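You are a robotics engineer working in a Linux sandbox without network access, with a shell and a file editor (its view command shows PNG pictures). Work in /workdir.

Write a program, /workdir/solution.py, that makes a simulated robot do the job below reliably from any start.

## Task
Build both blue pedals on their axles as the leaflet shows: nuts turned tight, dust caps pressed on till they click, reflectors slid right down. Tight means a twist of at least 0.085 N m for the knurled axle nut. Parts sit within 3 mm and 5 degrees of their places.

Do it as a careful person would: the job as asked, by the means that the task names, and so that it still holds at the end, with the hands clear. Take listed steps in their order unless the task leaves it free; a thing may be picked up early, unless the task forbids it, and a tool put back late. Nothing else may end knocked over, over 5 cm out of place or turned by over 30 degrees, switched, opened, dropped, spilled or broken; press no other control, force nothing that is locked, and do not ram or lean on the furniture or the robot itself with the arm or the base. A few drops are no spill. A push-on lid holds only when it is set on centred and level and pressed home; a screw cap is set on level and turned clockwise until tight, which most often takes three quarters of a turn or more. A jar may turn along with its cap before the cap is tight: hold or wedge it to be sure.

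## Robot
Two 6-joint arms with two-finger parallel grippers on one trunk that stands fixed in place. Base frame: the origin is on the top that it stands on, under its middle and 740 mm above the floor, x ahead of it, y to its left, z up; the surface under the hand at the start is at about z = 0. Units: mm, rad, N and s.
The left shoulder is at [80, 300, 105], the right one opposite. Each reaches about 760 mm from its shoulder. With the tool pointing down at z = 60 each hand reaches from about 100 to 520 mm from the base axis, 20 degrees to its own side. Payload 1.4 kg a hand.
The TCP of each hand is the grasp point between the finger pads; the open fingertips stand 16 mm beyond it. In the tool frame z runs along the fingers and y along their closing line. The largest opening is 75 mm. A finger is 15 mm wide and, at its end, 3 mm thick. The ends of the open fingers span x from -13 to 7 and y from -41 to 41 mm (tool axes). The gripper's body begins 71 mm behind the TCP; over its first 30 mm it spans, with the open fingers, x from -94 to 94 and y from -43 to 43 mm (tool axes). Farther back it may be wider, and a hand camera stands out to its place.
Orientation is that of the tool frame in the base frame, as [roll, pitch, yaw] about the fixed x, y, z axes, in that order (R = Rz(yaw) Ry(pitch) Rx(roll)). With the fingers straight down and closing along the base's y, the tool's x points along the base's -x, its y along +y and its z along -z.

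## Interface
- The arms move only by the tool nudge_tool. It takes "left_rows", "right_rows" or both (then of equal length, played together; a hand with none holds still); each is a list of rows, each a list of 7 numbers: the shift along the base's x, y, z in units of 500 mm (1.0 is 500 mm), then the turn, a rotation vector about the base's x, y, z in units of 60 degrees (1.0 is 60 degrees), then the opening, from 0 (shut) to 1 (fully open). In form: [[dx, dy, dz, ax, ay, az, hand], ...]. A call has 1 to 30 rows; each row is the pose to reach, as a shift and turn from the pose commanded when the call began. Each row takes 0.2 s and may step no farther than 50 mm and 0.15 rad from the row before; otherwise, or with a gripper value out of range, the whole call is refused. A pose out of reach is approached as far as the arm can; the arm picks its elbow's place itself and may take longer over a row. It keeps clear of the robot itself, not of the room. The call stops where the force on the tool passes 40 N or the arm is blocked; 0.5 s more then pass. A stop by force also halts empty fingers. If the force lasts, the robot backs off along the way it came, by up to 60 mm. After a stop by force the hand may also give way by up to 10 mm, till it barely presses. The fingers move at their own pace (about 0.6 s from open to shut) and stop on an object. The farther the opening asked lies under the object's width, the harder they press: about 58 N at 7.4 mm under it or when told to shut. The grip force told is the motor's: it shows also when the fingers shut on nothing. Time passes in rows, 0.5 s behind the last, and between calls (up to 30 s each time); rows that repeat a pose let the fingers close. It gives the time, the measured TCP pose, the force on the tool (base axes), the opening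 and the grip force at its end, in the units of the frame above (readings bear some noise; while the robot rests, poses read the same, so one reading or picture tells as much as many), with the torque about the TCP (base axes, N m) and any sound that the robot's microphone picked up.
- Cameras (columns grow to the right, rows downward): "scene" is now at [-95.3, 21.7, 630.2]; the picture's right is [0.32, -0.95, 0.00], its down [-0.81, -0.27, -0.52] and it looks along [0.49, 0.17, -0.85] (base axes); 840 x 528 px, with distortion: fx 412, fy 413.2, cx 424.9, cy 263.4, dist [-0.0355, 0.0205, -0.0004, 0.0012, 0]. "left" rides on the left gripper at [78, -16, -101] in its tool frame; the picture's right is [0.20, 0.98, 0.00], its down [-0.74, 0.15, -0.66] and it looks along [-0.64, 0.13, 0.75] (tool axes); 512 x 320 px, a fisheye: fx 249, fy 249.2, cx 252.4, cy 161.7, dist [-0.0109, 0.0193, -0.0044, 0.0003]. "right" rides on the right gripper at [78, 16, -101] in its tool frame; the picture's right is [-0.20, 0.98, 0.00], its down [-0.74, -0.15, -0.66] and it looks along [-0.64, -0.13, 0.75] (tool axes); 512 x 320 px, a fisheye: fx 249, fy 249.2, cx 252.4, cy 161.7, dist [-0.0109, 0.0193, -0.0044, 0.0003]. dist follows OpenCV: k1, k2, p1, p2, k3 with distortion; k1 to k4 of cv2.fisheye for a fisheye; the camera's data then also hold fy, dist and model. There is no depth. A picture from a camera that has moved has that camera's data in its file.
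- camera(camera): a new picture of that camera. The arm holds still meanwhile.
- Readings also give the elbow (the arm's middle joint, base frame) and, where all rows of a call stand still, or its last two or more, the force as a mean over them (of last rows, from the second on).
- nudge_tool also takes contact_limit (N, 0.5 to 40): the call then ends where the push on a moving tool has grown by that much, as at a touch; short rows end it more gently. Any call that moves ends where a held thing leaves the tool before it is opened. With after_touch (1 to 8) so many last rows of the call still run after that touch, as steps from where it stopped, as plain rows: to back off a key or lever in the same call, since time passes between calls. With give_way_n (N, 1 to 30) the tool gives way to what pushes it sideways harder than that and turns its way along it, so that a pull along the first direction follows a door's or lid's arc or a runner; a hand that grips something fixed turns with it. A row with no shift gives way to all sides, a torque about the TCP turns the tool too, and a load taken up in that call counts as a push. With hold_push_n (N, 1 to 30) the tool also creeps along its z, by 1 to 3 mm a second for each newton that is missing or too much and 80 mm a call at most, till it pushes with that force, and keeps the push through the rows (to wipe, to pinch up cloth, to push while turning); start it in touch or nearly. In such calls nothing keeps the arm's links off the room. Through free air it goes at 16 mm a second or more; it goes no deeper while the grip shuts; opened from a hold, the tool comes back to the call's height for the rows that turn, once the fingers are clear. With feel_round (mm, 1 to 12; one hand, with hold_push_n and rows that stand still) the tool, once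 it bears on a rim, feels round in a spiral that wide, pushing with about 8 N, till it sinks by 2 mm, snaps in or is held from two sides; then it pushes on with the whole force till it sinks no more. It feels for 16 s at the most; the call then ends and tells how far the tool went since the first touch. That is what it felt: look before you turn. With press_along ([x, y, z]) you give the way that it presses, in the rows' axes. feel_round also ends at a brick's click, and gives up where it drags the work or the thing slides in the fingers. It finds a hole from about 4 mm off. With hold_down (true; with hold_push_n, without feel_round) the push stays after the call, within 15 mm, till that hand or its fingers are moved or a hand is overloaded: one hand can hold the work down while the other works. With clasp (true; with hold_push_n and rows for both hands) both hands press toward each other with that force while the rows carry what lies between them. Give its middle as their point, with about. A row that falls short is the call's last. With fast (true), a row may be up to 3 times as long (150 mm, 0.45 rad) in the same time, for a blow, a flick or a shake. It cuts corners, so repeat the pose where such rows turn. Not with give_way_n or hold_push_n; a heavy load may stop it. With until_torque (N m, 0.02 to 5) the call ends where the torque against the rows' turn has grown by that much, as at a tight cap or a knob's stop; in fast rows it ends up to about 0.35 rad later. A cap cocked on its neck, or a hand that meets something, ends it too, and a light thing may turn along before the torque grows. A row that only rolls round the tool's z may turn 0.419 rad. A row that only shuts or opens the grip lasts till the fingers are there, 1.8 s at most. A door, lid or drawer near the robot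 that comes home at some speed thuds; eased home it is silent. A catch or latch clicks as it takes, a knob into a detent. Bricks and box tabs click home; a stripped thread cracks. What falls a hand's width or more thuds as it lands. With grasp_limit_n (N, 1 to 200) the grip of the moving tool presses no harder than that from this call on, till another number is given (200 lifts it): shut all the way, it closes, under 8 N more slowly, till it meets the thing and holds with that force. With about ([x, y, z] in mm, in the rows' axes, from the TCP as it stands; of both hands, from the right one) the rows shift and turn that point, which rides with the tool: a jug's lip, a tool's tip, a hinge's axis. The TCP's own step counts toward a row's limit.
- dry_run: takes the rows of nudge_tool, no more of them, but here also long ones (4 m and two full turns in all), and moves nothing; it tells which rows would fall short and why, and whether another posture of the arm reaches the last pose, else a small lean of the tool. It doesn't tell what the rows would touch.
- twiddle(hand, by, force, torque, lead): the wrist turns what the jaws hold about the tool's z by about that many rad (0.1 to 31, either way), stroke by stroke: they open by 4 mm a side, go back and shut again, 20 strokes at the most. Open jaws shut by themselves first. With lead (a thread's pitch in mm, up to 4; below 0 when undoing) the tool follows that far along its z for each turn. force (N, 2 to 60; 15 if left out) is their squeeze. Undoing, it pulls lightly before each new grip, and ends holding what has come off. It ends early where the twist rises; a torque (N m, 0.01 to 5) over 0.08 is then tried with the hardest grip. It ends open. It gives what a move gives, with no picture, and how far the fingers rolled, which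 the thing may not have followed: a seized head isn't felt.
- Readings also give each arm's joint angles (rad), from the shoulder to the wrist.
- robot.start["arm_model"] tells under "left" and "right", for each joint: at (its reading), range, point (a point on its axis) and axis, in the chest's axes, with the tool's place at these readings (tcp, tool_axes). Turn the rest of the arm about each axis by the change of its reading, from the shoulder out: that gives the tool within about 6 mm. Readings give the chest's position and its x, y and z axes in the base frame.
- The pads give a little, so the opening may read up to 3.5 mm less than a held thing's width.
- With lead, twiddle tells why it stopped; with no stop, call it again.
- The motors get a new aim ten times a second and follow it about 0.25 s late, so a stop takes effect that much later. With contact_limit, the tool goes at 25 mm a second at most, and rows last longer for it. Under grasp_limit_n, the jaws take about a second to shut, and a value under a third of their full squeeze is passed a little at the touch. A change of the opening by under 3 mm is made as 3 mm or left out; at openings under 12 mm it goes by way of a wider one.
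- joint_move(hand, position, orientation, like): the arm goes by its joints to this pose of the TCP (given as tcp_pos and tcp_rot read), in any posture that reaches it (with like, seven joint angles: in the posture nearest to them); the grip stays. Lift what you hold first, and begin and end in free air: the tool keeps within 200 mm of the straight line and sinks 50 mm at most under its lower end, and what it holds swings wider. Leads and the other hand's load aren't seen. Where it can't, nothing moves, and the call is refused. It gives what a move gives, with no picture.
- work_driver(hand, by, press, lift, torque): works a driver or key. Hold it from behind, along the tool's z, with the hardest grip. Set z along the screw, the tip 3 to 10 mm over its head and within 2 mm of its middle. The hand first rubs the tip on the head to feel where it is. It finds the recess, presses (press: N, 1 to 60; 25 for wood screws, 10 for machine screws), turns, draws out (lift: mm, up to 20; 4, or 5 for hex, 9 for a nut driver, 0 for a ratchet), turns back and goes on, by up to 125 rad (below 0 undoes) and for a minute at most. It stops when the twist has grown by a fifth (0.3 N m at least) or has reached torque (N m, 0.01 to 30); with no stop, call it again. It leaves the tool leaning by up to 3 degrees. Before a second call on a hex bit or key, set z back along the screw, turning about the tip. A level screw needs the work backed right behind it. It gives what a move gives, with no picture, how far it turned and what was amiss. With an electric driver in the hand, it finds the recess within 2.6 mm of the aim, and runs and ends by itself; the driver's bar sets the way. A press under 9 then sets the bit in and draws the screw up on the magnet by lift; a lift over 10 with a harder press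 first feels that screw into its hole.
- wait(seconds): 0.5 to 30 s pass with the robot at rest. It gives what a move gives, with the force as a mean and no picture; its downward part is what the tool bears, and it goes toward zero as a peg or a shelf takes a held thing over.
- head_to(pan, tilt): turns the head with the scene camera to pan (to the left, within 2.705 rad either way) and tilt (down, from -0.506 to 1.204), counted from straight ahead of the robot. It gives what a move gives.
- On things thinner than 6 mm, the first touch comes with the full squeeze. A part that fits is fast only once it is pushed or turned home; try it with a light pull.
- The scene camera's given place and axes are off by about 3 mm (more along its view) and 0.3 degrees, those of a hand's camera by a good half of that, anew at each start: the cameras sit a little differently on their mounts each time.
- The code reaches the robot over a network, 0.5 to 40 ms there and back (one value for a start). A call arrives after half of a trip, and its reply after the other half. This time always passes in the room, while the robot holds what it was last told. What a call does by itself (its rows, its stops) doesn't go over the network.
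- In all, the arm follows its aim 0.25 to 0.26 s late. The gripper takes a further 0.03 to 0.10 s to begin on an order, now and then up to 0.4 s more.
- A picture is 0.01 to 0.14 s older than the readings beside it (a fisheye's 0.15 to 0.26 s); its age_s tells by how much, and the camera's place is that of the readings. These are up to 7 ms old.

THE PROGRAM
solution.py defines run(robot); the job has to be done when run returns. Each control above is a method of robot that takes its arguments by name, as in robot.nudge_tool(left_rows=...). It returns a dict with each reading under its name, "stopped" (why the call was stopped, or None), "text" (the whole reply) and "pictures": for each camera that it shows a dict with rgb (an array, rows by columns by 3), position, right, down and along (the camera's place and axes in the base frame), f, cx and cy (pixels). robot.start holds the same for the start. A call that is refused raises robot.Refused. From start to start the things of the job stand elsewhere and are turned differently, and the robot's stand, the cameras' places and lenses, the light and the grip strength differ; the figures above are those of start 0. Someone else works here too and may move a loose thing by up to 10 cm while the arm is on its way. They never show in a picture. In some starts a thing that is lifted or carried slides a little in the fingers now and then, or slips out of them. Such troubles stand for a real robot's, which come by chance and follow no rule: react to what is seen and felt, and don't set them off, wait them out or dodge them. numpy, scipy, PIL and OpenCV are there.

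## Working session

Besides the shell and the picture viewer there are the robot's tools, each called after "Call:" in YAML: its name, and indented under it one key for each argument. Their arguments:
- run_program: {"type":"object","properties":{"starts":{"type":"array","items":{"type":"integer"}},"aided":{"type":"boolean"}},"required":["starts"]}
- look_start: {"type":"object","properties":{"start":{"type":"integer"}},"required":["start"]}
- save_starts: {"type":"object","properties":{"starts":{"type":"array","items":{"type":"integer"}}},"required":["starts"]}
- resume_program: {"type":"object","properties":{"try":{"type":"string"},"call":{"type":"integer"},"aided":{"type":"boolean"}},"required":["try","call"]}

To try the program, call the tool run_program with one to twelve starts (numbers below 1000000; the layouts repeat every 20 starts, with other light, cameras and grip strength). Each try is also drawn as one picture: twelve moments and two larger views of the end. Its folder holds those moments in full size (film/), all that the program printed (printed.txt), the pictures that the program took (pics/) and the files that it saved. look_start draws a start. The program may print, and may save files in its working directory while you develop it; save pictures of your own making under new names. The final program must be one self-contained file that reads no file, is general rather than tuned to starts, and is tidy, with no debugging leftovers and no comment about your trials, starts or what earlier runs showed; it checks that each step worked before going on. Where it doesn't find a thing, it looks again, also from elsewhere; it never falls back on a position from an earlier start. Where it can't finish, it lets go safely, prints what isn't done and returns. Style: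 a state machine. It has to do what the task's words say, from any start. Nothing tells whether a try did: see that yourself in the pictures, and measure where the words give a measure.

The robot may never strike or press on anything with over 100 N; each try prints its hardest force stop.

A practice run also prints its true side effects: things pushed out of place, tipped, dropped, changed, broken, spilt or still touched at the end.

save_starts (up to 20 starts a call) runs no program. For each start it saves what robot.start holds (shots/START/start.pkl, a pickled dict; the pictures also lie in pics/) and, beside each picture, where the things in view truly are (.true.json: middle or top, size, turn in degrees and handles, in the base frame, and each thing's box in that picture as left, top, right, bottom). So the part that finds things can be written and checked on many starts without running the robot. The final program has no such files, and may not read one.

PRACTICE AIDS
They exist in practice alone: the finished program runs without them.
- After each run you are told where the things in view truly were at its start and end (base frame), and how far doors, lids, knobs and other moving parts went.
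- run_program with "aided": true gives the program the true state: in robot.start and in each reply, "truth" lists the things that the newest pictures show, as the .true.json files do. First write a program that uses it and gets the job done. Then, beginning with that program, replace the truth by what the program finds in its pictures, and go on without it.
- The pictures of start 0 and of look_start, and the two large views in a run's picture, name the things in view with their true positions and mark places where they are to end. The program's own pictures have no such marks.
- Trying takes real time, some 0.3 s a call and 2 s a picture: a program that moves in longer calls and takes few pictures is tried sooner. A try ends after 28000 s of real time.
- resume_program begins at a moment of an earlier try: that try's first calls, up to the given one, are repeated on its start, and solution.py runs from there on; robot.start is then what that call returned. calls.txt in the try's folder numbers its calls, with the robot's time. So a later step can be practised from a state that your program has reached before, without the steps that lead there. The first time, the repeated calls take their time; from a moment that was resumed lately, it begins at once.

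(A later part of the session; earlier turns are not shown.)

```bash
cd /workdir && cat src/d_world.py
```

```text
# ---------------------------------------------------------------- what is known of the room

class Thing:
    """A shape at a pose on its carrier: the table (None), a hand (its side) or another thing."""

    def __init__(self, kind, shape=None, carrier=None):
        self.kind, self.shape, self.base, self.carrier = kind, shape or SHAPES[kind], frame(), carrier


class Edges:
    """Edge samples of several things in one picture."""

    def __init__(self, table):
        self.points, self.tangents, self.weights = table[:, :3], table[:, 3:6], table[:, 6]
        self.channels, self.kinds, self.owners = table[:, 7:].astype(int).T
        self.count = len(table)

    def values(self, picture, pixels, blur=0.0):
        """Each sample's own channel at its row of pixels."""
        values = np.zeros(pixels.shape[:2], np.float32)
        for index, channel in enumerate(Picture.CHANNELS):
            chosen = self.channels == index
            if chosen.any():
                values[chosen] = sampled(picture.plane(channel, blur), pixels[chosen])
        return values

    def best_channel(self, values):
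        """A point that is sought in several channels counts by the best of them."""
        same = np.unique(np.c_[self.points, self.owners], axis=0, return_inverse=True)[1].ravel()
        best = np.zeros(self.count)
        np.maximum.at(best, same, values)
        return best[same]

    def responses(self, step, stripe):
        kinds = self.kinds[:, None]
        return np.select([kinds == STRIPE, kinds == CHANGES], [stripe, 0.7 * np.abs(step)], kinds * step)


class World:
    """One Gaussian estimate of the arms' errors, the cameras' mounts and the things' poses."""

    ARM_ERRORS = {"zero": ([0.0] * 6, [0.02, 0.015, 0.025, 0.04, 0.035, 0.04]),
                  "flex": ([0, 0.0008, 0.002, 0.003, 0, 0], [1e-6, 0.0005, 0.001, 0.003, 1e-6, 1e-6]),
                  "play": (Arm.BACKLASH, [0.0012, 0.0007, 0.0006, 0.001, 0.001, 0.0009]),
                  "foot": ([5.0, 0, -2, 0, -0.01, 0], [6, 4, 4, 0.008, 0.012, 0.001]),
                  "mount": ([0.0] * 6, [1.8, 1.8, 2.5, 0.003, 0.003, 0.003]),
                  "slack": ([0.0] * 6, [0.0012, 0.0007, 0.0008, 0.0012, 0.0012, 0.0012])}
    CONTRAST = 22.0

    def __init__(self, start):
        self.arms = {side: Arm(start, side) for side in SIDES}
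        self.x, self.covariance, self.blocks = np.zeros(0), np.zeros((0, 0)), {}
        self.things, self.mounts, self.fingers, self.table_colours = [], {}, {}, {}
        self.clutter, self.misses = 0.0, []
        self.forget("scene", [3, 3, 4, 0.005, 0.005, 0.005])
        for side, arm in self.arms.items():
            for name, (mean, spread) in self.ARM_ERRORS.items():
                self.forget((side, name), spread, mean)
            self.mounts[side] = inverse(arm.pose(arm.q)) @ Picture(side, start["pictures"][side]).told
            self.fingers[side] = [Thing("finger", FINGERS[sign], side) for sign in (-1, 1)]

    # ---- the estimate

    def forget(self, key, spread, mean=0.0):
        """Start a block of six unknowns afresh."""
        if key not in self.blocks:
            self.blocks[key] = np.arange(6) + len(self.x)
            self.x, self.covariance = np.pad(self.x, (0, 6)), np.pad(self.covariance, (0, 6))
        block = self.blocks[key]
        self.x[block] = mean
        self.covariance[block], self.covariance[:, block] = 0, 0
        self.covariance[block, block] = np.square(spread) + 1e-12

    def loosen(self, key, spread, about=np.eye(4)):
        """Allow for an unknown shift and turn, along and about the axes of a frame on the thing."""
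        axes, block = about[:3, :3], self.blocks[key]
        modes = np.block([[axes, np.cross(about[:3, 3], axes.T).T], [np.zeros((3, 3)), axes]]) * spread
        self.covariance[np.ix_(block, block)] += modes @ modes.T

    def moved(self, side, turned):
        """The small errors of the joints change as these turn."""
        block, spread = self.blocks[side, "slack"], np.array(self.ARM_ERRORS["slack"][1])
        kept = np.exp(-np.minimum(np.abs(turned) / 0.03, 0.12) - np.abs(turned).max() / 0.4)
        self.x[block] *= kept
        self.covariance[block] *= kept[:, None]
        self.covariance[:, block] *= kept
        self.loosen((side, "slack"), spread * np.sqrt(1 - kept ** 2))

    def read(self, side, reply, commands=()):
        """Take in an arm's readings after a call."""
        arm, before = self.arms[side], self.arms[side].q
        arm.read(reply)
        arm.take_up_play(before, commands)
        self.moved(side, arm.q - before)

    def known(self, *kinds):
        return [thing for thing in self.things if thing.kind in kinds]

    def refuted(self, kind, places):
        """Whether a hand has twice failed to find this kind of thing at these places."""
        return sum(np.linalg.norm(places - place, axis=-1) < 10 for other, place in self.misses if other == kind) > 1

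    def put(self, thing, base, spread, carrier=None):
        thing.base, thing.carrier = base, carrier
        self.forget(thing, spread)
        if thing not in self.things:
            self.things.append(thing)
        return thing

    def drop(self, thing):
        """Take a thing out of the estimate."""
        if thing in self.things:
            self.things.remove(thing)
            block = self.blocks.pop(thing)
            self.x = np.delete(self.x, block)
            self.covariance = np.delete(np.delete(self.covariance, block, 0), block, 1)
            self.blocks = {key: other - 6 * (other > block[0]) for key, other in self.blocks.items()}

    # ---- poses

    def foot(self, side, x):
        place = self.arms[side].foot
        return frame(place) @ nudged(x[self.blocks[side, "foot"]]) @ frame(-place)

    def joint_errors(self, side, q, x):
        zero, flex, slack = (x[self.blocks[side, name]] for name in ("zero", "flex", "slack"))
        return zero + slack + flex * self.arms[side].weight_torque(q)

    def angles(self, side, x=None):
        """The angles of an arm's links: its readings, and the play of its joints."""
        return self.arms[side].q + self.arms[side].play * (self.x if x is None else x)[self.blocks[side, "play"]]

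    def tool_at(self, side, q, x=None):
        """True pose of the tool at these angles."""
        x = self.x if x is None else x
        return self.foot(side, x) @ self.arms[side].pose(q + self.joint_errors(side, q, x))

    def joints_for(self, side, goal, seed=None):
        """Angles at which the tool truly has this pose, or None."""
        q = self.arms[side].joints_for(inverse(self.foot(side, self.x)) @ goal, seed)
        if q is None:
            return None
        return q - self.joint_errors(side, q - self.joint_errors(side, q, self.x), self.x)

    def pose(self, what, x=None):
        """Pose of the table (None), a hand, a thing or the camera that took a picture."""
        x = self.x if x is None else x
        if what is None:
            return frame()
        if isinstance(what, str):
            return self.tool_at(what, self.angles(what, x), x)
        if isinstance(what, Thing):
            own = nudged(x[self.blocks[what]]) if what in self.blocks else frame()
            return self.pose(what.carrier, x) @ what.base @ own
        if what.name == "scene":
            return what.told @ nudged(x[self.blocks["scene"]])
        return self.pose(what.name, x) @ self.mount(what.name, x)

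    def mount(self, side, x=None):
        return self.mounts[side] @ nudged((self.x if x is None else x)[self.blocks[side, "mount"]])

    def slopes(self, what, known):
        """How the pose of something shifts and turns with each unknown."""
        if what in known:
            return known[what]
        slopes, pose = np.zeros((6, len(self.x))), self.pose(what)
        keys, carrier = [], None
        if isinstance(what, str):
            keys = [(what, name) for name in self.ARM_ERRORS if name != "mount"]
        elif isinstance(what, Thing):
            keys, carrier = [what] * (what in self.blocks), what.carrier
        elif what is not None:
            keys, carrier = (["scene"], None) if what.name == "scene" else ([(what.name, "mount")], what.name)
        if carrier is not None:
            slopes += self.slopes(carrier, known)
            slopes[:3] += np.cross(slopes[3:].T, pose[:3, 3] - self.pose(carrier)[:3, 3]).T
        for index in (index for key in keys for index in self.blocks[key]):
            x = self.x.copy()
            x[index] += 1e-6
            other = self.pose(what, x)
            spin = other[:3, :3] @ pose[:3, :3].T
            slopes[:, index] = np.r_[other[:3, 3] - pose[:3, 3], spin[2, 1], spin[0, 2], spin[1, 0]] * 1e6
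        known[what] = slopes
        return slopes

    # ---- seeing

    def picture(self, name, data):
        picture = Picture(name, data)
        for side in SIDES:
            for finger, sign in zip(self.fingers[side], (-1, 1)):
                finger.base = frame((0, sign * self.arms[side].width / 2, 0))
        grid = np.mgrid[150:500:14, -250:330:14, 0:1].reshape(3, -1).T
        camera = self.pose(picture)
        pixels = picture.pixels(carry(inverse(camera), grid))
        pixels = pixels[picture.shows(pixels, 20)]
        pixels = pixels[np.isinf(self.depth(picture, picture.rays(pixels), self.x))]
        if len(pixels) > 150:
            self.table_colours[name] = np.median(sampled(picture.rgb, pixels[None])[0], axis=0)
        picture.balance(self.table_colours.get(name, Picture.TABLE))
        return picture

    def depth(self, picture, rays, x, things=None):
        """How far rays of a camera go till they meet a known thing."""
        camera, depth = self.pose(picture, x), np.full(len(rays), np.inf)
        for thing in (self.things if things is None else things) + self.fingers.get(picture.name, []):
            view = inverse(self.pose(thing, x)) @ camera
            depth = np.minimum(depth, thing.shape.hit(view[:3, 3], rays @ view[:3, :3].T))
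        return depth

    @staticmethod
    def projected(picture, view, points, tangents):
        """Pixels of edge points, and the way in across each edge."""
        pixels = picture.pixels(carry(view, points))
        along = unit(picture.pixels(carry(view, points + 0.05 * tangents)) - pixels)
        return pixels, np.c_[along[:, 1], -along[:, 0]]

    def edges(self, picture, things, x):
        """The edge samples that a picture should show of these things."""
        tables, rays, needs = [np.zeros((0, 10))], [np.zeros((0, 3, 3))], [np.zeros((0, 3))]
        probes = np.array([-2.2, 0.35, 2.2, -0.35])[:, None]
        for owner, thing in enumerate(things):
            shape, view = thing.shape, inverse(self.pose(picture, x)) @ self.pose(thing, x)
            eye = inverse(view)[:3, 3]
            groups = [(np.vstack([solid.trace(eye) for solid in solids]), channel, kind, solids)
                      for solids, channel, kind in shape.outlines]
            marks = shape.far_marks if np.linalg.norm(eye) > 0.8 * picture.focal[0] else shape.marks
            groups += [(loop[unit(eye - loop[:, :3])[:, 2] > 0.2], channel, kind, None) for loop, channel, kind in marks]
            for table, channel, kind, solids in groups:
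                pixels, inward = self.projected(picture, view, table[:, :3], table[:, 3:6])
                shown = picture.shows(pixels)
                table, pixels, inward = table[shown], pixels[shown], inward[shown]
                fan = picture.rays((pixels[:, None] + probes * inward[:, None]).reshape(-1, 2))
                far = np.linalg.norm(table[:, :3] - eye, axis=1)
                need, fan = far[:, None] * [0.96, 0.985, 0.96], fan.reshape(-1, 4, 3)
                if solids:
                    own = shape.hit(eye, fan.reshape(-1, 3) @ view[:3, :3], solids).reshape(-1, 4)
                    flip = np.isfinite(own[:, 0])
                    table[flip, 3:6] *= -1
                    own[flip], fan[flip] = own[flip][:, [2, 3, 0, 1]], fan[flip][:, [2, 3, 0, 1]]
                    need[:, 1:] = own[:, 1:3] - 0.5
                    rim = (np.isfinite(own) == [False, True, True, False]).all(1)
                    table, fan, need = table[rim], fan[rim], need[rim]
                labels = (list(Picture.CHANNELS).index(channel), kind, owner)
                tables.append(np.c_[table, np.tile(labels, (len(table), 1))])
                rays.append(fan[:, :3])
                needs.append(need)
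        depth = self.depth(picture, np.vstack(rays).reshape(-1, 3), x).reshape(-1, 3)
        return Edges(np.vstack(tables)[(depth > np.vstack(needs)).all(1)])

    def linearised(self, picture, things, edges, x, known):
        """Pixels of edge samples, the way in, their range, and their slopes by each unknown."""
        camera = self.pose(picture, x)
        pixels, inward = np.zeros((2, edges.count, 2))
        ranges, slopes = np.zeros(edges.count), np.zeros((edges.count, 2, len(x)))
        for owner, thing in enumerate(things):
            own, pose = edges.owners == owner, self.pose(thing, x)
            pixels[own], inward[own] = self.projected(picture, inverse(camera) @ pose,
                                                      edges.points[own], edges.tangents[own])
            points = carry(pose, edges.points[own])
            ranges[own] = np.linalg.norm(points - camera[:3, 3], axis=1)
            gradient = np.stack([picture.pixels(carry(inverse(camera), points + step)) - pixels[own]
                                 for step in np.eye(3) * 0.01], axis=2) * 100
            for what, origin, sign in ((thing, pose[:3, 3], 1), (picture, camera[:3, 3], -1)):
                lever = np.cross((points - origin)[:, None], gradient)
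                slopes[own] += sign * np.concatenate([gradient, lever], axis=2) @ self.slopes(what, known)
        return pixels, inward, ranges, slopes

    def search(self, picture, edges, pixels, inward, slopes):
        """The likeliest of many random tries, from coarse to fine, in units of the spread."""
        share = edges.weights / edges.weights.sum()
        rows = (slopes * np.sqrt(share)[:, None, None]).reshape(-1, slopes.shape[2])
        squares, modes = np.linalg.eigh(rows.T @ rows)
        sizes, modes = np.sqrt(np.abs(squares[:-9:-1])), modes.T[:-9:-1]
        if sizes[0] < 1.0:
            return np.zeros(slopes.shape[2])
        random, shifts = np.random.default_rng(0), (slopes @ modes.T).astype(np.float32)
        blur, best, spread = max(1.0, sizes[0] / 3.5), np.zeros((1, len(sizes))), np.full(len(sizes), 1.3)
        for _ in range(3 + 2 * int(np.log2(blur) + 0.7)):
            tries = np.vstack([best, best[random.integers(len(best), size=700)]
                               + random.normal(size=(700, len(sizes))) * spread * (sizes > blur / 5)])
            places = pixels[:, None] + (shifts @ tries.T.astype(np.float32)).transpose(0, 2, 1)
            outer, middle, inner = (edges.values(picture, places + step * (blur + 0.5) * inward[:, None],
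                                                 round(blur * 0.8, 1)) for step in (-1, 0, 1))
            fits = edges.responses(inner - outer, 3 * (2 * middle - inner - outer)) / self.CONTRAST
            scores = 2.5 * edges.weights @ np.tanh(np.maximum(fits, -0.3)) - (tries ** 2).sum(1) / 2
            best = tries[np.argsort(-scores)[:12]]
            spread, blur = np.minimum(0.6, 0.8 * blur / (sizes + 1e-9)), max(1.0, blur / 1.5)
        return best[0] @ modes

    def offsets(self, picture, edges, pixels, inward, reach):
        """How far in from each sample the picture has its edge, and how plainly."""
        steps = np.arange(-reach - 3, reach + 3.1, 0.5)
        line = pixels[:, None] + steps[:, None] * inward[:, None]
        along = (inward[:, ::-1] * [1, -1])[:, None]
        profile = sum(edges.values(picture, line + side * along) for side in (-1, 0, 1)) / 3
        response = edges.responses(6 * gaussian_filter1d(profile, 1.3, order=1),
                                   -30 * gaussian_filter1d(profile, 2.0, order=2)) / self.CONTRAST
        before, here, after = response[:, 5:-7], response[:, 6:-6], response[:, 7:-5]
        merit = np.where((here > before) & (here >= after), np.tanh(here / 1.5), 0)
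        peak = np.arange(edges.count), (merit * np.exp(-(steps[6:-6] / reach) ** 2)).argmax(1)
        bend = np.minimum(before + after - 2 * here, -1e-6)
        offsets = (steps[6:-6] + 0.25 * (before - after) / bend)[peak]
        return np.clip(offsets, -reach, reach), np.clip(2.2 * merit[peak] - 0.25, 0, 1)

    def fit(self, picture, things):
        """Fit things to a picture: the estimate, its covariance, and each thing's match and evidence."""
        z, information, known = np.zeros(len(self.x)), np.eye(len(self.x)), {}
        spread = np.sqrt(self.covariance.diagonal())[:, None]
        root = spread * np.linalg.cholesky(self.covariance / spread / spread.T + 1e-8 * information)
        match, evidence = np.zeros((2, len(things)))
        for reach in (None, 3.5, 2.5, 2.0):
            x = self.x + root @ z
            if reach != 2.0:
                edges = self.edges(picture, things, x)
            if edges.count < 4:
                return self.x, self.covariance, match * 0, evidence * 0
            pixels, inward, ranges, slopes = self.linearised(picture, things, edges, x, known)
            if reach is None:
                z = self.search(picture, edges, pixels, inward, slopes @ root)
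                continue
            offsets, plain = self.offsets(picture, edges, pixels, inward, reach)
            rows = np.einsum("ij,ijk->ik", inward, slopes) @ root
            noise = np.hypot(0.25, 0.15 * picture.focal[0] / ranges)
            targets, misses = offsets + rows @ z, offsets
            for scale in (reach, reach / 2, reach / 3.5):
                weights = edges.weights * plain / noise ** 2 / (1 + (misses / scale) ** 2) ** 2
                information = np.eye(len(z)) + rows.T @ (rows * weights[:, None])
                z = np.linalg.solve(information, rows.T @ (weights * targets))
                misses = targets - rows @ z
            evidence = np.bincount(edges.owners, edges.weights, len(things))
            hits = edges.best_channel(edges.weights * plain * np.exp(-(misses / (2.5 * noise)) ** 2))
            match = np.bincount(edges.owners, hits, len(things)) / (evidence + 1e-9)
        covariance = root @ np.linalg.solve(information, root.T)
        return self.x + root @ z, (covariance + covariance.T) / 2, match, evidence

    def observe(self, picture, things, least=0.45):
        """Take in what a picture shows of things; tells how well each one matched."""
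        x, covariance, match, evidence = self.fit(picture, things)
        good = [thing for thing, value in zip(things, match) if value > least]
        if good and (evidence[match <= least] > 0).any():
            x, covariance, _, _ = self.fit(picture, good)
        if good:
            self.x, self.covariance = x, covariance
        return dict(zip(things, zip(match, evidence)))

    def in_sight(self, picture, thing):
        return self.edges(picture, [thing], self.x).weights.sum() > 3

    def seek(self, picture, thing, spread, about=np.eye(4), gain=0.08, refine=True, least=0.4):
        """Fit one thing, as shifted if it then matches better by gain; tells whether it is seen."""
        least = max(least, 0.5 * (thing.kind == "body"))
        before = self.x, self.covariance.copy()
        *still, match, _ = self.fit(picture, [thing])
        self.loosen(thing, spread, about)
        *moved, better, evidence = self.fit(picture, [thing])
        has_moved = better[0] > max(least, match[0] + gain) and evidence[0] > 2
        self.x, self.covariance = moved if has_moved else still if refine and match[0] > least else before
        return has_moved or match[0] > least
```

Call:
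run_program:
  starts: [112,113,114,115,116,117,118,119,122,123,126,131]
  aided: true

```text
start 112: the program ran to its end; ended at 1801 s after 1069 calls; force stops 0; side effects: none; picture: runs/021_start112/film.png
truly, at the start (base frame, mm): large red bearing middle [260.0, 170.0, 17.0], turned -90.0 degrees; pedal body middle [127.0, 172.0, 39.0], turned -119.0 degrees; small green bearing middle [260.0, 225.0, 17.0], turned -90.0 degrees; pedal reflector middle [260.0, 114.0, 37.0], turned -90.0 degrees; pedal reflector middle [260.0, 78.0, 37.0], turned -90.0 degrees; large red bearing middle [260.0, -50.0, 17.0], turned -90.0 degrees; pedal body middle [466.0, 31.0, 39.0], turned 162.0 degrees; small green bearing middle [260.0, -105.0, 17.0], turned -90.0 degrees; pedal reflector middle [260.0, 42.0, 37.0], turned -90.0 degrees; pedal reflector middle [260.0, 6.0, 37.0], turned -90.0 degrees; knurled axle nut middle [359.0, 291.0, 6.0], turned -92.0 degrees; pedal dust cap middle [315.0, 203.0, 11.0], turned 121.0 degrees; knurled axle nut middle [405.0, -98.0, 6.0], turned -23.0 degrees; pedal dust cap middle [404.0, -164.0, 11.0], turned -7.0 degrees; arbor spacer middle [425.0, -300.0, 6.0], turned -90.0 degrees; arbor spacer middle [315.0, -400.0, 77.0], turned -90.0 degrees
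truly, at the end (base frame, mm): pedal body middle [385.0, 130.0, 76.0], turned -91.0 degrees; pedal reflector middle [383.0, 27.0, 81.0], turned -89.0 degrees; pedal reflector middle [384.0, 93.0, 81.0], turned -91.0 degrees; pedal body middle [385.0, -10.0, 76.0], turned 91.0 degrees; pedal reflector middle [386.0, 167.0, 81.0], turned -92.0 degrees; pedal reflector middle [386.0, -47.0, 81.0], turned -90.0 degrees; pedal dust cap middle [385.0, 130.0, 126.0], turned 121.0 degrees; pedal dust cap middle [385.0, -10.0, 126.0], turned 24.0 degrees; arbor spacer middle [315.0, -400.0, 77.0], turned -90.0 degrees; steel wire wheel middle [315.0, -400.0, 65.0], turned -90.0 degrees; folded grey shorts middle [356.0, 510.0, 24.0], turned -89.0 degrees; stripping disc middle [425.0, -380.0, 7.0], turned -90.0 degrees; brass wheel middle [275.0, -280.0, 6.0], turned -90.0 degrees; arbor flange middle [425.0, -460.0, 5.0], turned -90.0 degrees; folded grey shorts middle [362.0, 516.0, 8.0], turned -91.0 degrees; arbor spacer middle [425.0, -300.0, 6.0], turned -90.0 degrees
insert: the reflector catches at a height of 98 mm
Both pedals are built.
real 3408 s, cpu 78 s

start 113: the program ran to its end; ended at 1864 s after 1357 calls; force stops 0; side effects: none; picture: runs/021_start113/film.png
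truly, at the start (base frame, mm): large red bearing middle [227.0, 192.0, 17.0], turned -92.0 degrees; pedal body middle [468.0, 137.0, 39.0], turned -134.0 degrees; small green bearing middle [230.0, 247.0, 17.0], turned -92.0 degrees; pedal reflector middle [225.0, 136.0, 37.0], turned -92.0 degrees; pedal reflector middle [224.0, 100.0, 37.0], turned -92.0 degrees; large red bearing middle [218.0, -28.0, 17.0], turned -92.0 degrees; pedal body middle [215.0, -200.0, 39.0], turned -18.0 degrees; small green bearing middle [216.0, -83.0, 17.0], turned -92.0 degrees; pedal reflector middle [222.0, 64.0, 37.0], turned -92.0 degrees; pedal reflector middle [221.0, 28.0, 37.0], turned -92.0 degrees; knurled axle nut middle [381.0, 286.0, 6.0], turned -91.0 degrees; pedal dust cap middle [287.0, 267.0, 11.0], turned -89.0 degrees; knurled axle nut middle [313.0, -79.0, 6.0], turned 21.0 degrees; pedal dust cap middle [423.0, -121.0, 11.0], turned 45.0 degrees; arbor spacer middle [425.0, -300.0, 6.0], turned -90.0 degrees; arbor spacer middle [315.0, -400.0, 77.0], turned -90.0 degrees
truly, at the end (base frame, mm): pedal body middle [385.0, 130.0, 76.0], turned -91.0 degrees; pedal reflector middle [384.0, 93.0, 81.0], turned -91.0 degrees; pedal reflector middle [386.0, 167.0, 81.0], turned -91.0 degrees; pedal body middle [385.0, -10.0, 76.0], turned -89.0 degrees; pedal reflector middle [385.0, 27.0, 81.0], turned -89.0 degrees; pedal reflector middle [386.0, -47.0, 81.0], turned -90.0 degrees; pedal dust cap middle [385.0, 130.0, 126.0], turned -120.0 degrees; pedal dust cap middle [385.0, -10.0, 126.0], turned 62.0 degrees; arbor spacer middle [315.0, -400.0, 77.0], turned -90.0 degrees; steel wire wheel middle [315.0, -400.0, 65.0], turned -90.0 degrees; folded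 grey shorts middle [356.0, 510.0, 24.0], turned -89.0 degrees; stripping disc middle [425.0, -380.0, 7.0], turned -90.0 degrees; brass wheel middle [275.0, -280.0, 6.0], turned -90.0 degrees; arbor flange middle [425.0, -460.0, 5.0], turned -90.0 degrees; folded grey shorts middle [362.0, 516.0, 8.0], turned -91.0 degrees; arbor spacer middle [425.0, -300.0, 6.0], turned -90.0 degrees
Both pedals are built.
real 3635 s, cpu 78 s

start 114: the program ran to its end; ended at 1905 s after 1461 calls; force stops 0; side effects: none; picture: runs/021_start114/film.png
truly, at the start (base frame, mm): large red bearing middle [180.0, 77.0, 17.0], turned -88.0 degrees; pedal body middle [319.0, 189.0, 39.0], turned -108.0 degrees; small green bearing middle [178.0, 131.0, 17.0], turned -88.0 degrees; pedal reflector middle [182.0, 21.0, 37.0], turned -88.0 degrees; pedal reflector middle [183.0, -15.0, 37.0], turned -88.0 degrees; large red bearing middle [188.0, -143.0, 17.0], turned -88.0 degrees; pedal body middle [406.0, -76.0, 39.0], turned -82.0 degrees; small green bearing middle [190.0, -198.0, 17.0], turned -88.0 degrees; pedal reflector middle [185.0, -51.0, 37.0], turned -88.0 degrees; pedal reflector middle [186.0, -87.0, 37.0], turned -88.0 degrees; knurled axle nut middle [255.0, 43.0, 6.0], turned 69.0 degrees; pedal dust cap middle [407.0, 222.0, 11.0], turned 159.0 degrees; knurled axle nut middle [251.0, -12.0, 6.0], turned 57.0 degrees; pedal dust cap middle [264.0, -183.0, 11.0], turned 179.0 degrees; arbor spacer middle [375.0, -350.0, 6.0], turned -90.0 degrees; stripping disc middle [375.0, -430.0, 7.0], turned -90.0 degrees
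truly, at the end (base frame, mm): pedal body middle [335.0, 80.0, 76.0], turned -91.0 degrees; pedal reflector middle [335.0, -22.0, 81.0], turned -90.0 degrees; pedal reflector middle [336.0, 117.0, 81.0], turned -91.0 degrees; pedal body middle [335.0, -60.0, 76.0], turned -90.0 degrees; pedal reflector middle [334.0, 43.0, 81.0], turned -92.0 degrees; pedal reflector middle [334.0, -96.0, 81.0], turned -90.0 degrees; pedal dust cap middle [335.0, 80.0, 126.0], turned 127.0 degrees; pedal dust cap middle [335.0, -60.0, 126.0], turned -165.0 degrees; arbor spacer middle [265.0, -450.0, 77.0], turned -90.0 degrees; steel wire wheel middle [265.0, -450.0, 65.0], turned -90.0 degrees; folded grey shorts middle [306.0, 460.0, 24.0], turned -89.0 degrees; stripping disc middle [375.0, -430.0, 7.0], turned -90.0 degrees; arbor spacer middle [375.0, -350.0, 6.0], turned -90.0 degrees; folded grey shorts middle [312.0, 466.0, 8.0], turned -91.0 degrees; brass wheel middle [225.0, -330.0, 6.0], turned -90.0 degrees; arbor flange middle [375.0, -510.0, 5.0], turned -90.0 degrees
truly, parts that move: green box lid flap turns from 90 (shut) to 0 (open) degrees: 0 at the start, 0 to 0 on the way, 0 at the end
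grasp: the fingers met something
approach: the reflector is not where it was
Both pedals are built.
real 3597 s, cpu 79 s

start 115: the program ran to its end; ended at 2045 s after 987 calls; force stops 0; side effects: none; picture: runs/021_start115/film.png
truly, at the start (base frame, mm): large red bearing middle [260.0, 166.0, 17.0], turned -80.0 degrees; pedal body middle [449.0, 174.0, 39.0], turned 131.0 degrees; small green bearing middle [250.0, 221.0, 17.0], turned -80.0 degrees; pedal reflector middle [270.0, 111.0, 37.0], turned -80.0 degrees; pedal reflector middle [277.0, 76.0, 37.0], turned -80.0 degrees; large red bearing middle [299.0, -50.0, 17.0], turned -80.0 degrees; pedal body middle [421.0, -171.0, 39.0], turned -149.0 degrees; small green bearing middle [309.0, -104.0, 17.0], turned -80.0 degrees; pedal reflector middle [283.0, 40.0, 37.0], turned -80.0 degrees; pedal reflector middle [289.0, 5.0, 37.0], turned -80.0 degrees; knurled axle nut middle [380.0, 232.0, 6.0], turned -64.0 degrees; pedal dust cap middle [366.0, 298.0, 11.0], turned -72.0 degrees; knurled axle nut middle [481.0, -50.0, 6.0], turned 120.0 degrees; pedal dust cap middle [229.0, -208.0, 11.0], turned 51.0 degrees; arbor spacer middle [425.0, -300.0, 6.0], turned -90.0 degrees; arbor spacer middle [315.0, -400.0, 77.0], turned -90.0 degrees
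truly, at the end (base frame, mm): pedal body middle [385.0, 130.0, 76.0], turned 88.0 degrees; pedal reflector middle [386.0, 167.0, 81.0], turned -92.0 degrees; pedal reflector middle [383.0, 93.0, 81.0], turned -91.0 degrees; pedal body middle [385.0, -10.0, 76.0], turned -92.0 degrees; pedal reflector middle [387.0, 27.0, 81.0], turned -92.0 degrees; pedal reflector middle [384.0, -47.0, 81.0], turned -92.0 degrees; pedal dust cap middle [385.0, 130.0, 126.0], turned -104.0 degrees; pedal dust cap middle [385.0, -10.0, 126.0], turned 95.0 degrees; arbor spacer middle [315.0, -400.0, 77.0], turned -90.0 degrees; steel wire wheel middle [315.0, -400.0, 65.0], turned -90.0 degrees; folded grey shorts middle [356.0, 510.0, 24.0], turned -89.0 degrees; stripping disc middle [425.0, -380.0, 7.0], turned -90.0 degrees; brass wheel middle [275.0, -280.0, 6.0], turned -90.0 degrees; arbor flange middle [425.0, -460.0, 5.0], turned -90.0 degrees; folded grey shorts middle [362.0, 516.0, 8.0], turned -91.0 degrees; arbor spacer middle [425.0, -300.0, 6.0], turned -90.0 degrees
truly, parts that move: green box lid flap turns from 90 (shut) to 0 (open) degrees: 0 at the start, 0 to 0 on the way, 0 at the end
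insert: the reflector catches at a height of 100 mm
approach: the reflector is not where it was
Both pedals are built.
real 3864 s, cpu 87 s

start 116: the program ran to its end; ended at 1999 s after 1137 calls; force stops 0; side effects: none; picture: runs/021_start116/film.png
truly, at the start (base frame, mm): large red bearing middle [260.0, 170.0, 17.0], turned -90.0 degrees; pedal body middle [133.0, 144.0, 39.0], turned -169.0 degrees; small green bearing middle [260.0, 225.0, 17.0], turned -90.0 degrees; pedal reflector middle [260.0, 114.0, 37.0], turned -90.0 degrees; pedal reflector middle [260.0, 78.0, 37.0], turned -90.0 degrees; large red bearing middle [260.0, -50.0, 17.0], turned -90.0 degrees; pedal body middle [428.0, -224.0, 39.0], turned 102.0 degrees; small green bearing middle [260.0, -105.0, 17.0], turned -90.0 degrees; pedal reflector middle [260.0, 42.0, 37.0], turned -90.0 degrees; pedal reflector middle [260.0, 6.0, 37.0], turned -90.0 degrees; knurled axle nut middle [315.0, 56.0, 6.0], turned -22.0 degrees; pedal dust cap middle [285.0, 308.0, 11.0], turned -76.0 degrees; knurled axle nut middle [321.0, -87.0, 6.0], turned -145.0 degrees; pedal dust cap middle [336.0, -139.0, 11.0], turned -24.0 degrees; arbor spacer middle [425.0, -300.0, 6.0], turned -90.0 degrees; arbor spacer middle [315.0, -400.0, 77.0], turned -90.0 degrees
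truly, at the end (base frame, mm): pedal body middle [385.0, 130.0, 76.0], turned -91.0 degrees; pedal reflector middle [385.0, 93.0, 81.0], turned -92.0 degrees; pedal reflector middle [386.0, 167.0, 81.0], turned -92.0 degrees; pedal body middle [385.0, -10.0, 76.0], turned 91.0 degrees; pedal reflector middle [384.0, 28.0, 81.0], turned -89.0 degrees; pedal reflector middle [386.0, -46.0, 81.0], turned -90.0 degrees; pedal dust cap middle [385.0, 130.0, 126.0], turned -106.0 degrees; pedal dust cap middle [385.0, -10.0, 126.0], turned -7.0 degrees; arbor spacer middle [315.0, -400.0, 77.0], turned -90.0 degrees; steel wire wheel middle [315.0, -400.0, 65.0], turned -90.0 degrees; brass wheel middle [275.0, -280.0, 6.0], turned -90.0 degrees; folded grey shorts middle [356.0, 510.0, 24.0], turned -89.0 degrees; stripping disc middle [425.0, -380.0, 7.0], turned -90.0 degrees; arbor flange middle [425.0, -460.0, 5.0], turned -90.0 degrees; arbor spacer middle [425.0, -300.0, 6.0], turned -90.0 degrees; folded grey shorts middle [362.0, 516.0, 8.0], turned -91.0 degrees
insert: the reflector catches at a height of 100 mm
Both pedals are built.
real 3758 s, cpu 80 s

start 117: the program ran to its end; ended at 2005 s after 1022 calls; force stops 0; side effects: none; picture: runs/021_start117/film.png
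truly, at the start (base frame, mm): large red bearing middle [260.0, 120.0, 17.0], turned -90.0 degrees; pedal body middle [165.0, 90.0, 39.0], turned -87.0 degrees; small green bearing middle [260.0, 175.0, 17.0], turned -90.0 degrees; pedal reflector middle [260.0, 64.0, 37.0], turned -90.0 degrees; pedal reflector middle [260.0, 28.0, 37.0], turned -90.0 degrees; large red bearing middle [260.0, -100.0, 17.0], turned -90.0 degrees; pedal body middle [464.0, -37.0, 39.0], turned 104.0 degrees; small green bearing middle [260.0, -155.0, 17.0], turned -90.0 degrees; pedal reflector middle [260.0, -8.0, 37.0], turned -90.0 degrees; pedal reflector middle [260.0, -44.0, 37.0], turned -90.0 degrees; knurled axle nut middle [339.0, 264.0, 6.0], turned -30.0 degrees; pedal dust cap middle [394.0, 206.0, 11.0], turned -125.0 degrees; knurled axle nut middle [341.0, -142.0, 6.0], turned -59.0 degrees; pedal dust cap middle [473.0, -261.0, 11.0], turned 126.0 degrees; arbor spacer middle [425.0, -350.0, 6.0], turned -90.0 degrees; brass wheel middle [275.0, -330.0, 6.0], turned -90.0 degrees
truly, at the end (base frame, mm): pedal body middle [385.0, 80.0, 76.0], turned -91.0 degrees; pedal reflector middle [384.0, 43.0, 81.0], turned -91.0 degrees; pedal reflector middle [385.0, 117.0, 81.0], turned -91.0 degrees; pedal body middle [385.0, -60.0, 76.0], turned 88.0 degrees; pedal reflector middle [387.0, -23.0, 81.0], turned -92.0 degrees; pedal reflector middle [384.0, -97.0, 82.0], turned -92.0 degrees; pedal dust cap middle [385.0, 80.0, 126.0], turned -143.0 degrees; pedal dust cap middle [385.0, -59.0, 126.0], turned 140.0 degrees; arbor spacer middle [315.0, -450.0, 77.0], turned -90.0 degrees; steel wire wheel middle [315.0, -450.0, 65.0], turned -90.0 degrees; folded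 grey shorts middle [356.0, 460.0, 24.0], turned -89.0 degrees; brass wheel middle [275.0, -330.0, 6.0], turned -90.0 degrees; folded grey shorts middle [362.0, 466.0, 8.0], turned -91.0 degrees; stripping disc middle [425.0, -430.0, 7.0], turned -90.0 degrees; arbor spacer middle [425.0, -350.0, 6.0], turned -90.0 degrees; arbor flange middle [425.0, -510.0, 5.0], turned -90.0 degrees
approach: the cap is not where it was
Both pedals are built.
real 3717 s, cpu 80 s

start 118: the program ran to its end; ended at 1791 s after 981 calls; force stops 0; side effects: none; picture: runs/021_start118/film.png
truly, at the start (base frame, mm): large red bearing middle [281.0, 136.0, 17.0], turned -96.0 degrees; pedal body middle [456.0, 119.0, 39.0], turned -128.0 degrees; small green bearing middle [286.0, 190.0, 17.0], turned -96.0 degrees; pedal reflector middle [275.0, 80.0, 37.0], turned -96.0 degrees; pedal reflector middle [271.0, 44.0, 37.0], turned -96.0 degrees; large red bearing middle [258.0, -83.0, 17.0], turned -96.0 degrees; pedal body middle [132.0, 74.0, 39.0], turned -20.0 degrees; small green bearing middle [252.0, -138.0, 17.0], turned -96.0 degrees; pedal reflector middle [267.0, 8.0, 37.0], turned -96.0 degrees; pedal reflector middle [264.0, -28.0, 37.0], turned -96.0 degrees; knurled axle nut middle [341.0, 252.0, 6.0], turned -172.0 degrees; pedal dust cap middle [400.0, 264.0, 11.0], turned -92.0 degrees; knurled axle nut middle [398.0, -131.0, 6.0], turned 56.0 degrees; pedal dust cap middle [414.0, -213.0, 11.0], turned 14.0 degrees; arbor spacer middle [425.0, -300.0, 6.0], turned -90.0 degrees; arbor spacer middle [315.0, -400.0, 77.0], turned -90.0 degrees
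truly, at the end (base frame, mm): pedal body middle [385.0, 130.0, 76.0], turned -92.0 degrees; pedal reflector middle [383.0, 93.0, 81.0], turned -92.0 degrees; pedal reflector middle [386.0, 167.0, 81.0], turned -92.0 degrees; pedal body middle [385.0, -10.0, 76.0], turned -90.0 degrees; pedal reflector middle [385.0, 27.0, 81.0], turned -91.0 degrees; pedal reflector middle [385.0, -46.0, 81.0], turned -91.0 degrees; pedal dust cap middle [385.0, 130.0, 126.0], turned -123.0 degrees; pedal dust cap middle [385.0, -10.0, 126.0], turned 45.0 degrees; arbor spacer middle [315.0, -400.0, 77.0], turned -90.0 degrees; steel wire wheel middle [315.0, -400.0, 65.0], turned -90.0 degrees; brass wheel middle [275.0, -280.0, 6.0], turned -90.0 degrees; folded grey shorts middle [356.0, 510.0, 24.0], turned -89.0 degrees; stripping disc middle [425.0, -380.0, 7.0], turned -90.0 degrees; arbor flange middle [425.0, -460.0, 5.0], turned -90.0 degrees; arbor spacer middle [425.0, -300.0, 6.0], turned -90.0 degrees; folded grey shorts middle [362.0, 516.0, 8.0], turned -91.0 degrees
Both pedals are built.
real 3371 s, cpu 79 s

start 119: the program ran to its end; ended at 2134 s after 1172 calls; force stops 0; side effects: none; picture: runs/021_start119/film.png
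truly, at the start (base frame, mm): large red bearing middle [246.0, 214.0, 17.0], turned -87.0 degrees; pedal body middle [452.0, 145.0, 39.0], turned -87.0 degrees; small green bearing middle [243.0, 269.0, 17.0], turned -87.0 degrees; pedal reflector middle [250.0, 158.0, 37.0], turned -87.0 degrees; pedal reflector middle [252.0, 122.0, 37.0], turned -87.0 degrees; large red bearing middle [259.0, -6.0, 17.0], turned -87.0 degrees; pedal body middle [180.0, -127.0, 39.0], turned -81.0 degrees; small green bearing middle [262.0, -61.0, 17.0], turned -87.0 degrees; pedal reflector middle [254.0, 86.0, 37.0], turned -87.0 degrees; pedal reflector middle [256.0, 50.0, 37.0], turned -87.0 degrees; knurled axle nut middle [320.0, 101.0, 6.0], turned 83.0 degrees; pedal dust cap middle [408.0, 273.0, 11.0], turned 64.0 degrees; knurled axle nut middle [307.0, 45.0, 6.0], turned 104.0 degrees; pedal dust cap middle [413.0, -211.0, 11.0], turned -154.0 degrees; arbor spacer middle [425.0, -300.0, 6.0], turned -90.0 degrees; arbor spacer middle [315.0, -400.0, 77.0], turned -90.0 degrees
truly, at the end (base frame, mm): pedal body middle [385.0, 130.0, 76.0], turned -91.0 degrees; pedal reflector middle [384.0, 93.0, 81.0], turned -91.0 degrees; pedal reflector middle [386.0, 167.0, 81.0], turned -91.0 degrees; pedal body middle [385.0, -10.0, 76.0], turned -89.0 degrees; pedal reflector middle [384.0, 28.0, 81.0], turned -89.0 degrees; pedal reflector middle [386.0, -47.0, 81.0], turned -89.0 degrees; pedal dust cap middle [385.0, 130.0, 126.0], turned 48.0 degrees; pedal dust cap middle [385.0, -10.0, 126.0], turned -121.0 degrees; arbor spacer middle [315.0, -400.0, 77.0], turned -90.0 degrees; steel wire wheel middle [315.0, -400.0, 65.0], turned -90.0 degrees; folded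 grey shorts middle [356.0, 510.0, 24.0], turned -89.0 degrees; stripping disc middle [425.0, -380.0, 7.0], turned -90.0 degrees; brass wheel middle [275.0, -280.0, 6.0], turned -90.0 degrees; arbor flange middle [425.0, -460.0, 5.0], turned -90.0 degrees; folded grey shorts middle [362.0, 516.0, 8.0], turned -91.0 degrees; arbor spacer middle [425.0, -300.0, 6.0], turned -90.0 degrees
grasp: the fingers met something
Both pedals are built.
real 3973 s, cpu 83 s

start 122: the program ran to its end; ended at 1698 s after 1244 calls; force stops 0; side effects: none; picture: runs/021_start122/film.png
truly, at the start (base frame, mm): large red bearing middle [220.0, 19.0, 17.0], turned -89.0 degrees; pedal body middle [402.0, 55.0, 39.0], turned -89.0 degrees; small green bearing middle [219.0, 74.0, 17.0], turned -89.0 degrees; pedal reflector middle [220.0, -37.0, 37.0], turned -89.0 degrees; pedal reflector middle [221.0, -73.0, 37.0], turned -89.0 degrees; large red bearing middle [222.0, -201.0, 17.0], turned -89.0 degrees; pedal body middle [275.0, -112.0, 39.0], turned -89.0 degrees; small green bearing middle [222.0, -256.0, 17.0], turned -89.0 degrees; pedal reflector middle [221.0, -109.0, 37.0], turned -89.0 degrees; pedal reflector middle [221.0, -145.0, 37.0], turned -89.0 degrees; knurled axle nut middle [401.0, 133.0, 6.0], turned -113.0 degrees; pedal dust cap middle [218.0, 201.0, 11.0], turned -8.0 degrees; knurled axle nut middle [402.0, -73.0, 6.0], turned 93.0 degrees; pedal dust cap middle [426.0, -179.0, 11.0], turned 125.0 degrees; arbor spacer middle [375.0, -400.0, 6.0], turned -90.0 degrees; folded grey shorts middle [306.0, 410.0, 24.0], turned -89.0 degrees
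truly, at the end (base frame, mm): pedal body middle [335.0, 30.0, 76.0], turned -91.0 degrees; pedal reflector middle [336.0, 67.0, 81.0], turned -91.0 degrees; pedal reflector middle [335.0, -73.0, 81.0], turned -92.0 degrees; pedal body middle [335.0, -110.0, 76.0], turned -90.0 degrees; pedal reflector middle [334.0, -7.0, 81.0], turned -91.0 degrees; pedal reflector middle [334.0, -147.0, 81.0], turned -89.0 degrees; pedal dust cap middle [335.0, 30.0, 126.0], turned -54.0 degrees; pedal dust cap middle [335.0, -110.0, 126.0], turned 142.0 degrees; arbor spacer middle [265.0, -500.0, 77.0], turned -90.0 degrees; folded grey shorts middle [306.0, 410.0, 24.0], turned -89.0 degrees; steel wire wheel middle [265.0, -500.0, 65.0], turned -90.0 degrees; folded grey shorts middle [312.0, 416.0, 8.0], turned -91.0 degrees; arbor spacer middle [375.0, -400.0, 6.0], turned -90.0 degrees; brass wheel middle [225.0, -380.0, 6.0], turned -90.0 degrees; stripping disc middle [375.0, -480.0, 7.0], turned -90.0 degrees; arbor flange middle [375.0, -560.0, 5.0], turned -90.0 degrees
Both pedals are built.
real 3303 s, cpu 74 s

start 123: the program ran to its end; ended at 2125 s after 1364 calls; force stops 0; side effects: none; picture: runs/021_start123/film.png
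truly, at the start (base frame, mm): large red bearing middle [238.0, 171.0, 17.0], turned -96.0 degrees; pedal body middle [417.0, 227.0, 39.0], turned 175.0 degrees; small green bearing middle [243.0, 226.0, 17.0], turned -96.0 degrees; pedal reflector middle [232.0, 116.0, 37.0], turned -96.0 degrees; pedal reflector middle [228.0, 80.0, 37.0], turned -96.0 degrees; large red bearing middle [215.0, -48.0, 17.0], turned -96.0 degrees; pedal body middle [394.0, -179.0, 39.0], turned -5.0 degrees; small green bearing middle [209.0, -102.0, 17.0], turned -96.0 degrees; pedal reflector middle [224.0, 44.0, 37.0], turned -96.0 degrees; pedal reflector middle [221.0, 8.0, 37.0], turned -96.0 degrees; knurled axle nut middle [317.0, 46.0, 6.0], turned -163.0 degrees; pedal dust cap middle [318.0, 266.0, 11.0], turned 82.0 degrees; knurled axle nut middle [443.0, -134.0, 6.0], turned 12.0 degrees; pedal dust cap middle [278.0, -174.0, 11.0], turned -47.0 degrees; arbor spacer middle [425.0, -300.0, 6.0], turned -90.0 degrees; arbor spacer middle [315.0, -400.0, 77.0], turned -90.0 degrees
truly, at the end (base frame, mm): pedal body middle [385.0, 130.0, 76.0], turned 89.0 degrees; pedal reflector middle [384.0, 93.0, 81.0], turned -90.0 degrees; pedal reflector middle [386.0, 167.0, 81.0], turned -91.0 degrees; pedal body middle [385.0, -10.0, 76.0], turned 91.0 degrees; pedal reflector middle [384.0, 28.0, 81.0], turned -88.0 degrees; pedal reflector middle [386.0, -47.0, 81.0], turned -90.0 degrees; pedal dust cap middle [385.0, 130.0, 126.0], turned 52.0 degrees; pedal dust cap middle [385.0, -10.0, 126.0], turned -14.0 degrees; arbor spacer middle [315.0, -400.0, 77.0], turned -90.0 degrees; steel wire wheel middle [315.0, -400.0, 65.0], turned -90.0 degrees; folded grey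 shorts middle [356.0, 510.0, 24.0], turned -89.0 degrees; stripping disc middle [425.0, -380.0, 7.0], turned -90.0 degrees; brass wheel middle [275.0, -280.0, 6.0], turned -90.0 degrees; arbor flange middle [425.0, -460.0, 5.0], turned -90.0 degrees; folded grey shorts middle [362.0, 516.0, 8.0], turned -91.0 degrees; arbor spacer middle [425.0, -300.0, 6.0], turned -90.0 degrees
approach: the cap is not where it was
Both pedals are built.
real 4000 s, cpu 83 s

start 126: the program ran to its end; ended at 1911 s after 1151 calls; force stops 0; side effects: none; picture: runs/021_start126/film.png
truly, at the start (base frame, mm): large red bearing middle [228.0, 97.0, 17.0], turned -87.0 degrees; pedal body middle [428.0, 277.0, 39.0], turned 56.0 degrees; small green bearing middle [226.0, 152.0, 17.0], turned -87.0 degrees; pedal reflector middle [231.0, 42.0, 37.0], turned -87.0 degrees; pedal reflector middle [233.0, 6.0, 37.0], turned -87.0 degrees; large red bearing middle [240.0, -122.0, 17.0], turned -87.0 degrees; pedal body middle [453.0, -119.0, 39.0], turned -66.0 degrees; small green bearing middle [242.0, -177.0, 17.0], turned -87.0 degrees; pedal reflector middle [235.0, -30.0, 37.0], turned -87.0 degrees; pedal reflector middle [237.0, -66.0, 37.0], turned -87.0 degrees; knurled axle nut middle [303.0, 172.0, 6.0], turned 70.0 degrees; pedal dust cap middle [271.0, 229.0, 11.0], turned 82.0 degrees; knurled axle nut middle [296.0, -125.0, 6.0], turned 122.0 degrees; pedal dust cap middle [371.0, -184.0, 11.0], turned -100.0 degrees; arbor spacer middle [425.0, -300.0, 6.0], turned -90.0 degrees; arbor spacer middle [315.0, -400.0, 77.0], turned -90.0 degrees
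truly, at the end (base frame, mm): pedal body middle [385.0, 130.0, 76.0], turned 91.0 degrees; pedal reflector middle [385.0, 93.0, 81.0], turned -89.0 degrees; pedal reflector middle [387.0, 27.0, 81.0], turned -91.0 degrees; pedal body middle [385.0, -10.0, 76.0], turned -91.0 degrees; pedal reflector middle [385.0, 167.0, 81.0], turned -89.0 degrees; pedal reflector middle [384.0, -47.0, 81.0], turned -91.0 degrees; pedal dust cap middle [385.0, 130.0, 126.0], turned 50.0 degrees; pedal dust cap middle [385.0, -10.0, 126.0], turned -86.0 degrees; arbor spacer middle [315.0, -400.0, 77.0], turned -90.0 degrees; steel wire wheel middle [315.0, -400.0, 65.0], turned -90.0 degrees; folded grey shorts middle [356.0, 510.0, 24.0], turned -89.0 degrees; stripping disc middle [425.0, -380.0, 7.0], turned -90.0 degrees; brass wheel middle [275.0, -280.0, 6.0], turned -90.0 degrees; arbor flange middle [425.0, -460.0, 5.0], turned -90.0 degrees; arbor spacer middle [425.0, -300.0, 6.0], turned -90.0 degrees; folded grey shorts middle [362.0, 516.0, 8.0], turned -91.0 degrees
insert: the reflector catches at a height of 99 mm
Both pedals are built.
real 3661 s, cpu 78 s

start 131: the program ran to its end; ended at 1684 s after 1418 calls; force stops 0; side effects: none; picture: runs/021_start131/film.png
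truly, at the start (base frame, mm): large red bearing middle [170.0, 31.0, 17.0], turned -90.0 degrees; pedal body middle [397.0, 156.0, 39.0], turned 141.0 degrees; small green bearing middle [170.0, 86.0, 17.0], turned -90.0 degrees; pedal reflector middle [170.0, -25.0, 37.0], turned -90.0 degrees; pedal reflector middle [169.0, -61.0, 37.0], turned -90.0 degrees; large red bearing middle [169.0, -189.0, 17.0], turned -90.0 degrees; pedal body middle [430.0, -193.0, 39.0], turned 107.0 degrees; small green bearing middle [168.0, -244.0, 17.0], turned -90.0 degrees; pedal reflector middle [169.0, -97.0, 37.0], turned -90.0 degrees; pedal reflector middle [169.0, -133.0, 37.0], turned -90.0 degrees; knurled axle nut middle [235.0, 78.0, 6.0], turned -49.0 degrees; pedal dust cap middle [254.0, 165.0, 11.0], turned -165.0 degrees; knurled axle nut middle [260.0, -176.0, 6.0], turned 147.0 degrees; pedal dust cap middle [327.0, -272.0, 11.0], turned -169.0 degrees; arbor spacer middle [375.0, -400.0, 6.0], turned -90.0 degrees; folded grey shorts middle [306.0, 410.0, 24.0], turned -89.0 degrees
truly, at the end (base frame, mm): pedal body middle [335.0, 30.0, 76.0], turned 91.0 degrees; pedal reflector middle [336.0, -6.0, 81.0], turned -89.0 degrees; pedal reflector middle [334.0, 67.0, 81.0], turned -89.0 degrees; pedal body middle [335.0, -110.0, 76.0], turned 89.0 degrees; pedal reflector middle [336.0, -73.0, 81.0], turned -91.0 degrees; pedal reflector middle [334.0, -148.0, 81.0], turned -91.0 degrees; pedal dust cap middle [335.0, 30.0, 126.0], turned -178.0 degrees; pedal dust cap middle [335.0, -110.0, 126.0], turned -139.0 degrees; arbor spacer middle [265.0, -500.0, 77.0], turned -90.0 degrees; steel wire wheel middle [265.0, -500.0, 65.0], turned -90.0 degrees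; folded grey shorts middle [306.0, 410.0, 24.0], turned -89.0 degrees; folded grey shorts middle [312.0, 416.0, 8.0], turned -91.0 degrees; arbor spacer middle [375.0, -400.0, 6.0], turned -90.0 degrees; brass wheel middle [225.0, -380.0, 6.0], turned -90.0 degrees; stripping disc middle [375.0, -480.0, 7.0], turned -90.0 degrees; arbor flange middle [375.0, -560.0, 5.0], turned -90.0 degrees
grasp: the arm fell short
approach: the nut is not where it was
Both pedals are built.
real 3282 s, cpu 80 s
```

```bash
cd /workdir && for r in runs/021_*; do echo "== $r"; grep -n "XX\|forced tamp" $r/notes.txt | cut -c1-120; done; cp -r src /tmp/src_021
```

```text
== runs/021_start112
374:#1041    XX Trouble('the reflector catches at a height of 98 mm')
387:#1059    forced tamp
== runs/021_start113
384:#1346    forced tamp
== runs/021_start114
200:#883    XX Trouble('the fingers met something')
343:#1317    XX Trouble('the reflector is not where it was')
403:#1449    forced tamp
== runs/021_start115
331:#846    XX Trouble('the reflector catches at a height of 100 mm')
388:#928    XX Trouble('the reflector is not where it was')
415:#973    forced tamp
== runs/021_start116
337:#1000    XX Trouble('the reflector catches at a height of 100 mm')
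397:#1126    forced tamp
== runs/021_start117
284:#784    XX Trouble('the cap is not where it was')
398:#1010    forced tamp
== runs/021_start118
381:#971    forced tamp
== runs/021_start119
155:#560    XX Trouble('the fingers met something')
426:#1158    forced tamp
== runs/021_start122
374:#1234    forced tamp
== runs/021_start123
290:#1026    XX Trouble('the cap is not where it was')
400:#1352    forced tamp
== runs/021_start126
352:#1053    XX Trouble('the reflector catches at a height of 99 mm')
387:#1136    forced tamp
== runs/021_start131
118:#623    XX Trouble('the arm fell short')
207:#923    XX Trouble('the nut is not where it was')
400:#1408    forced tamp
```

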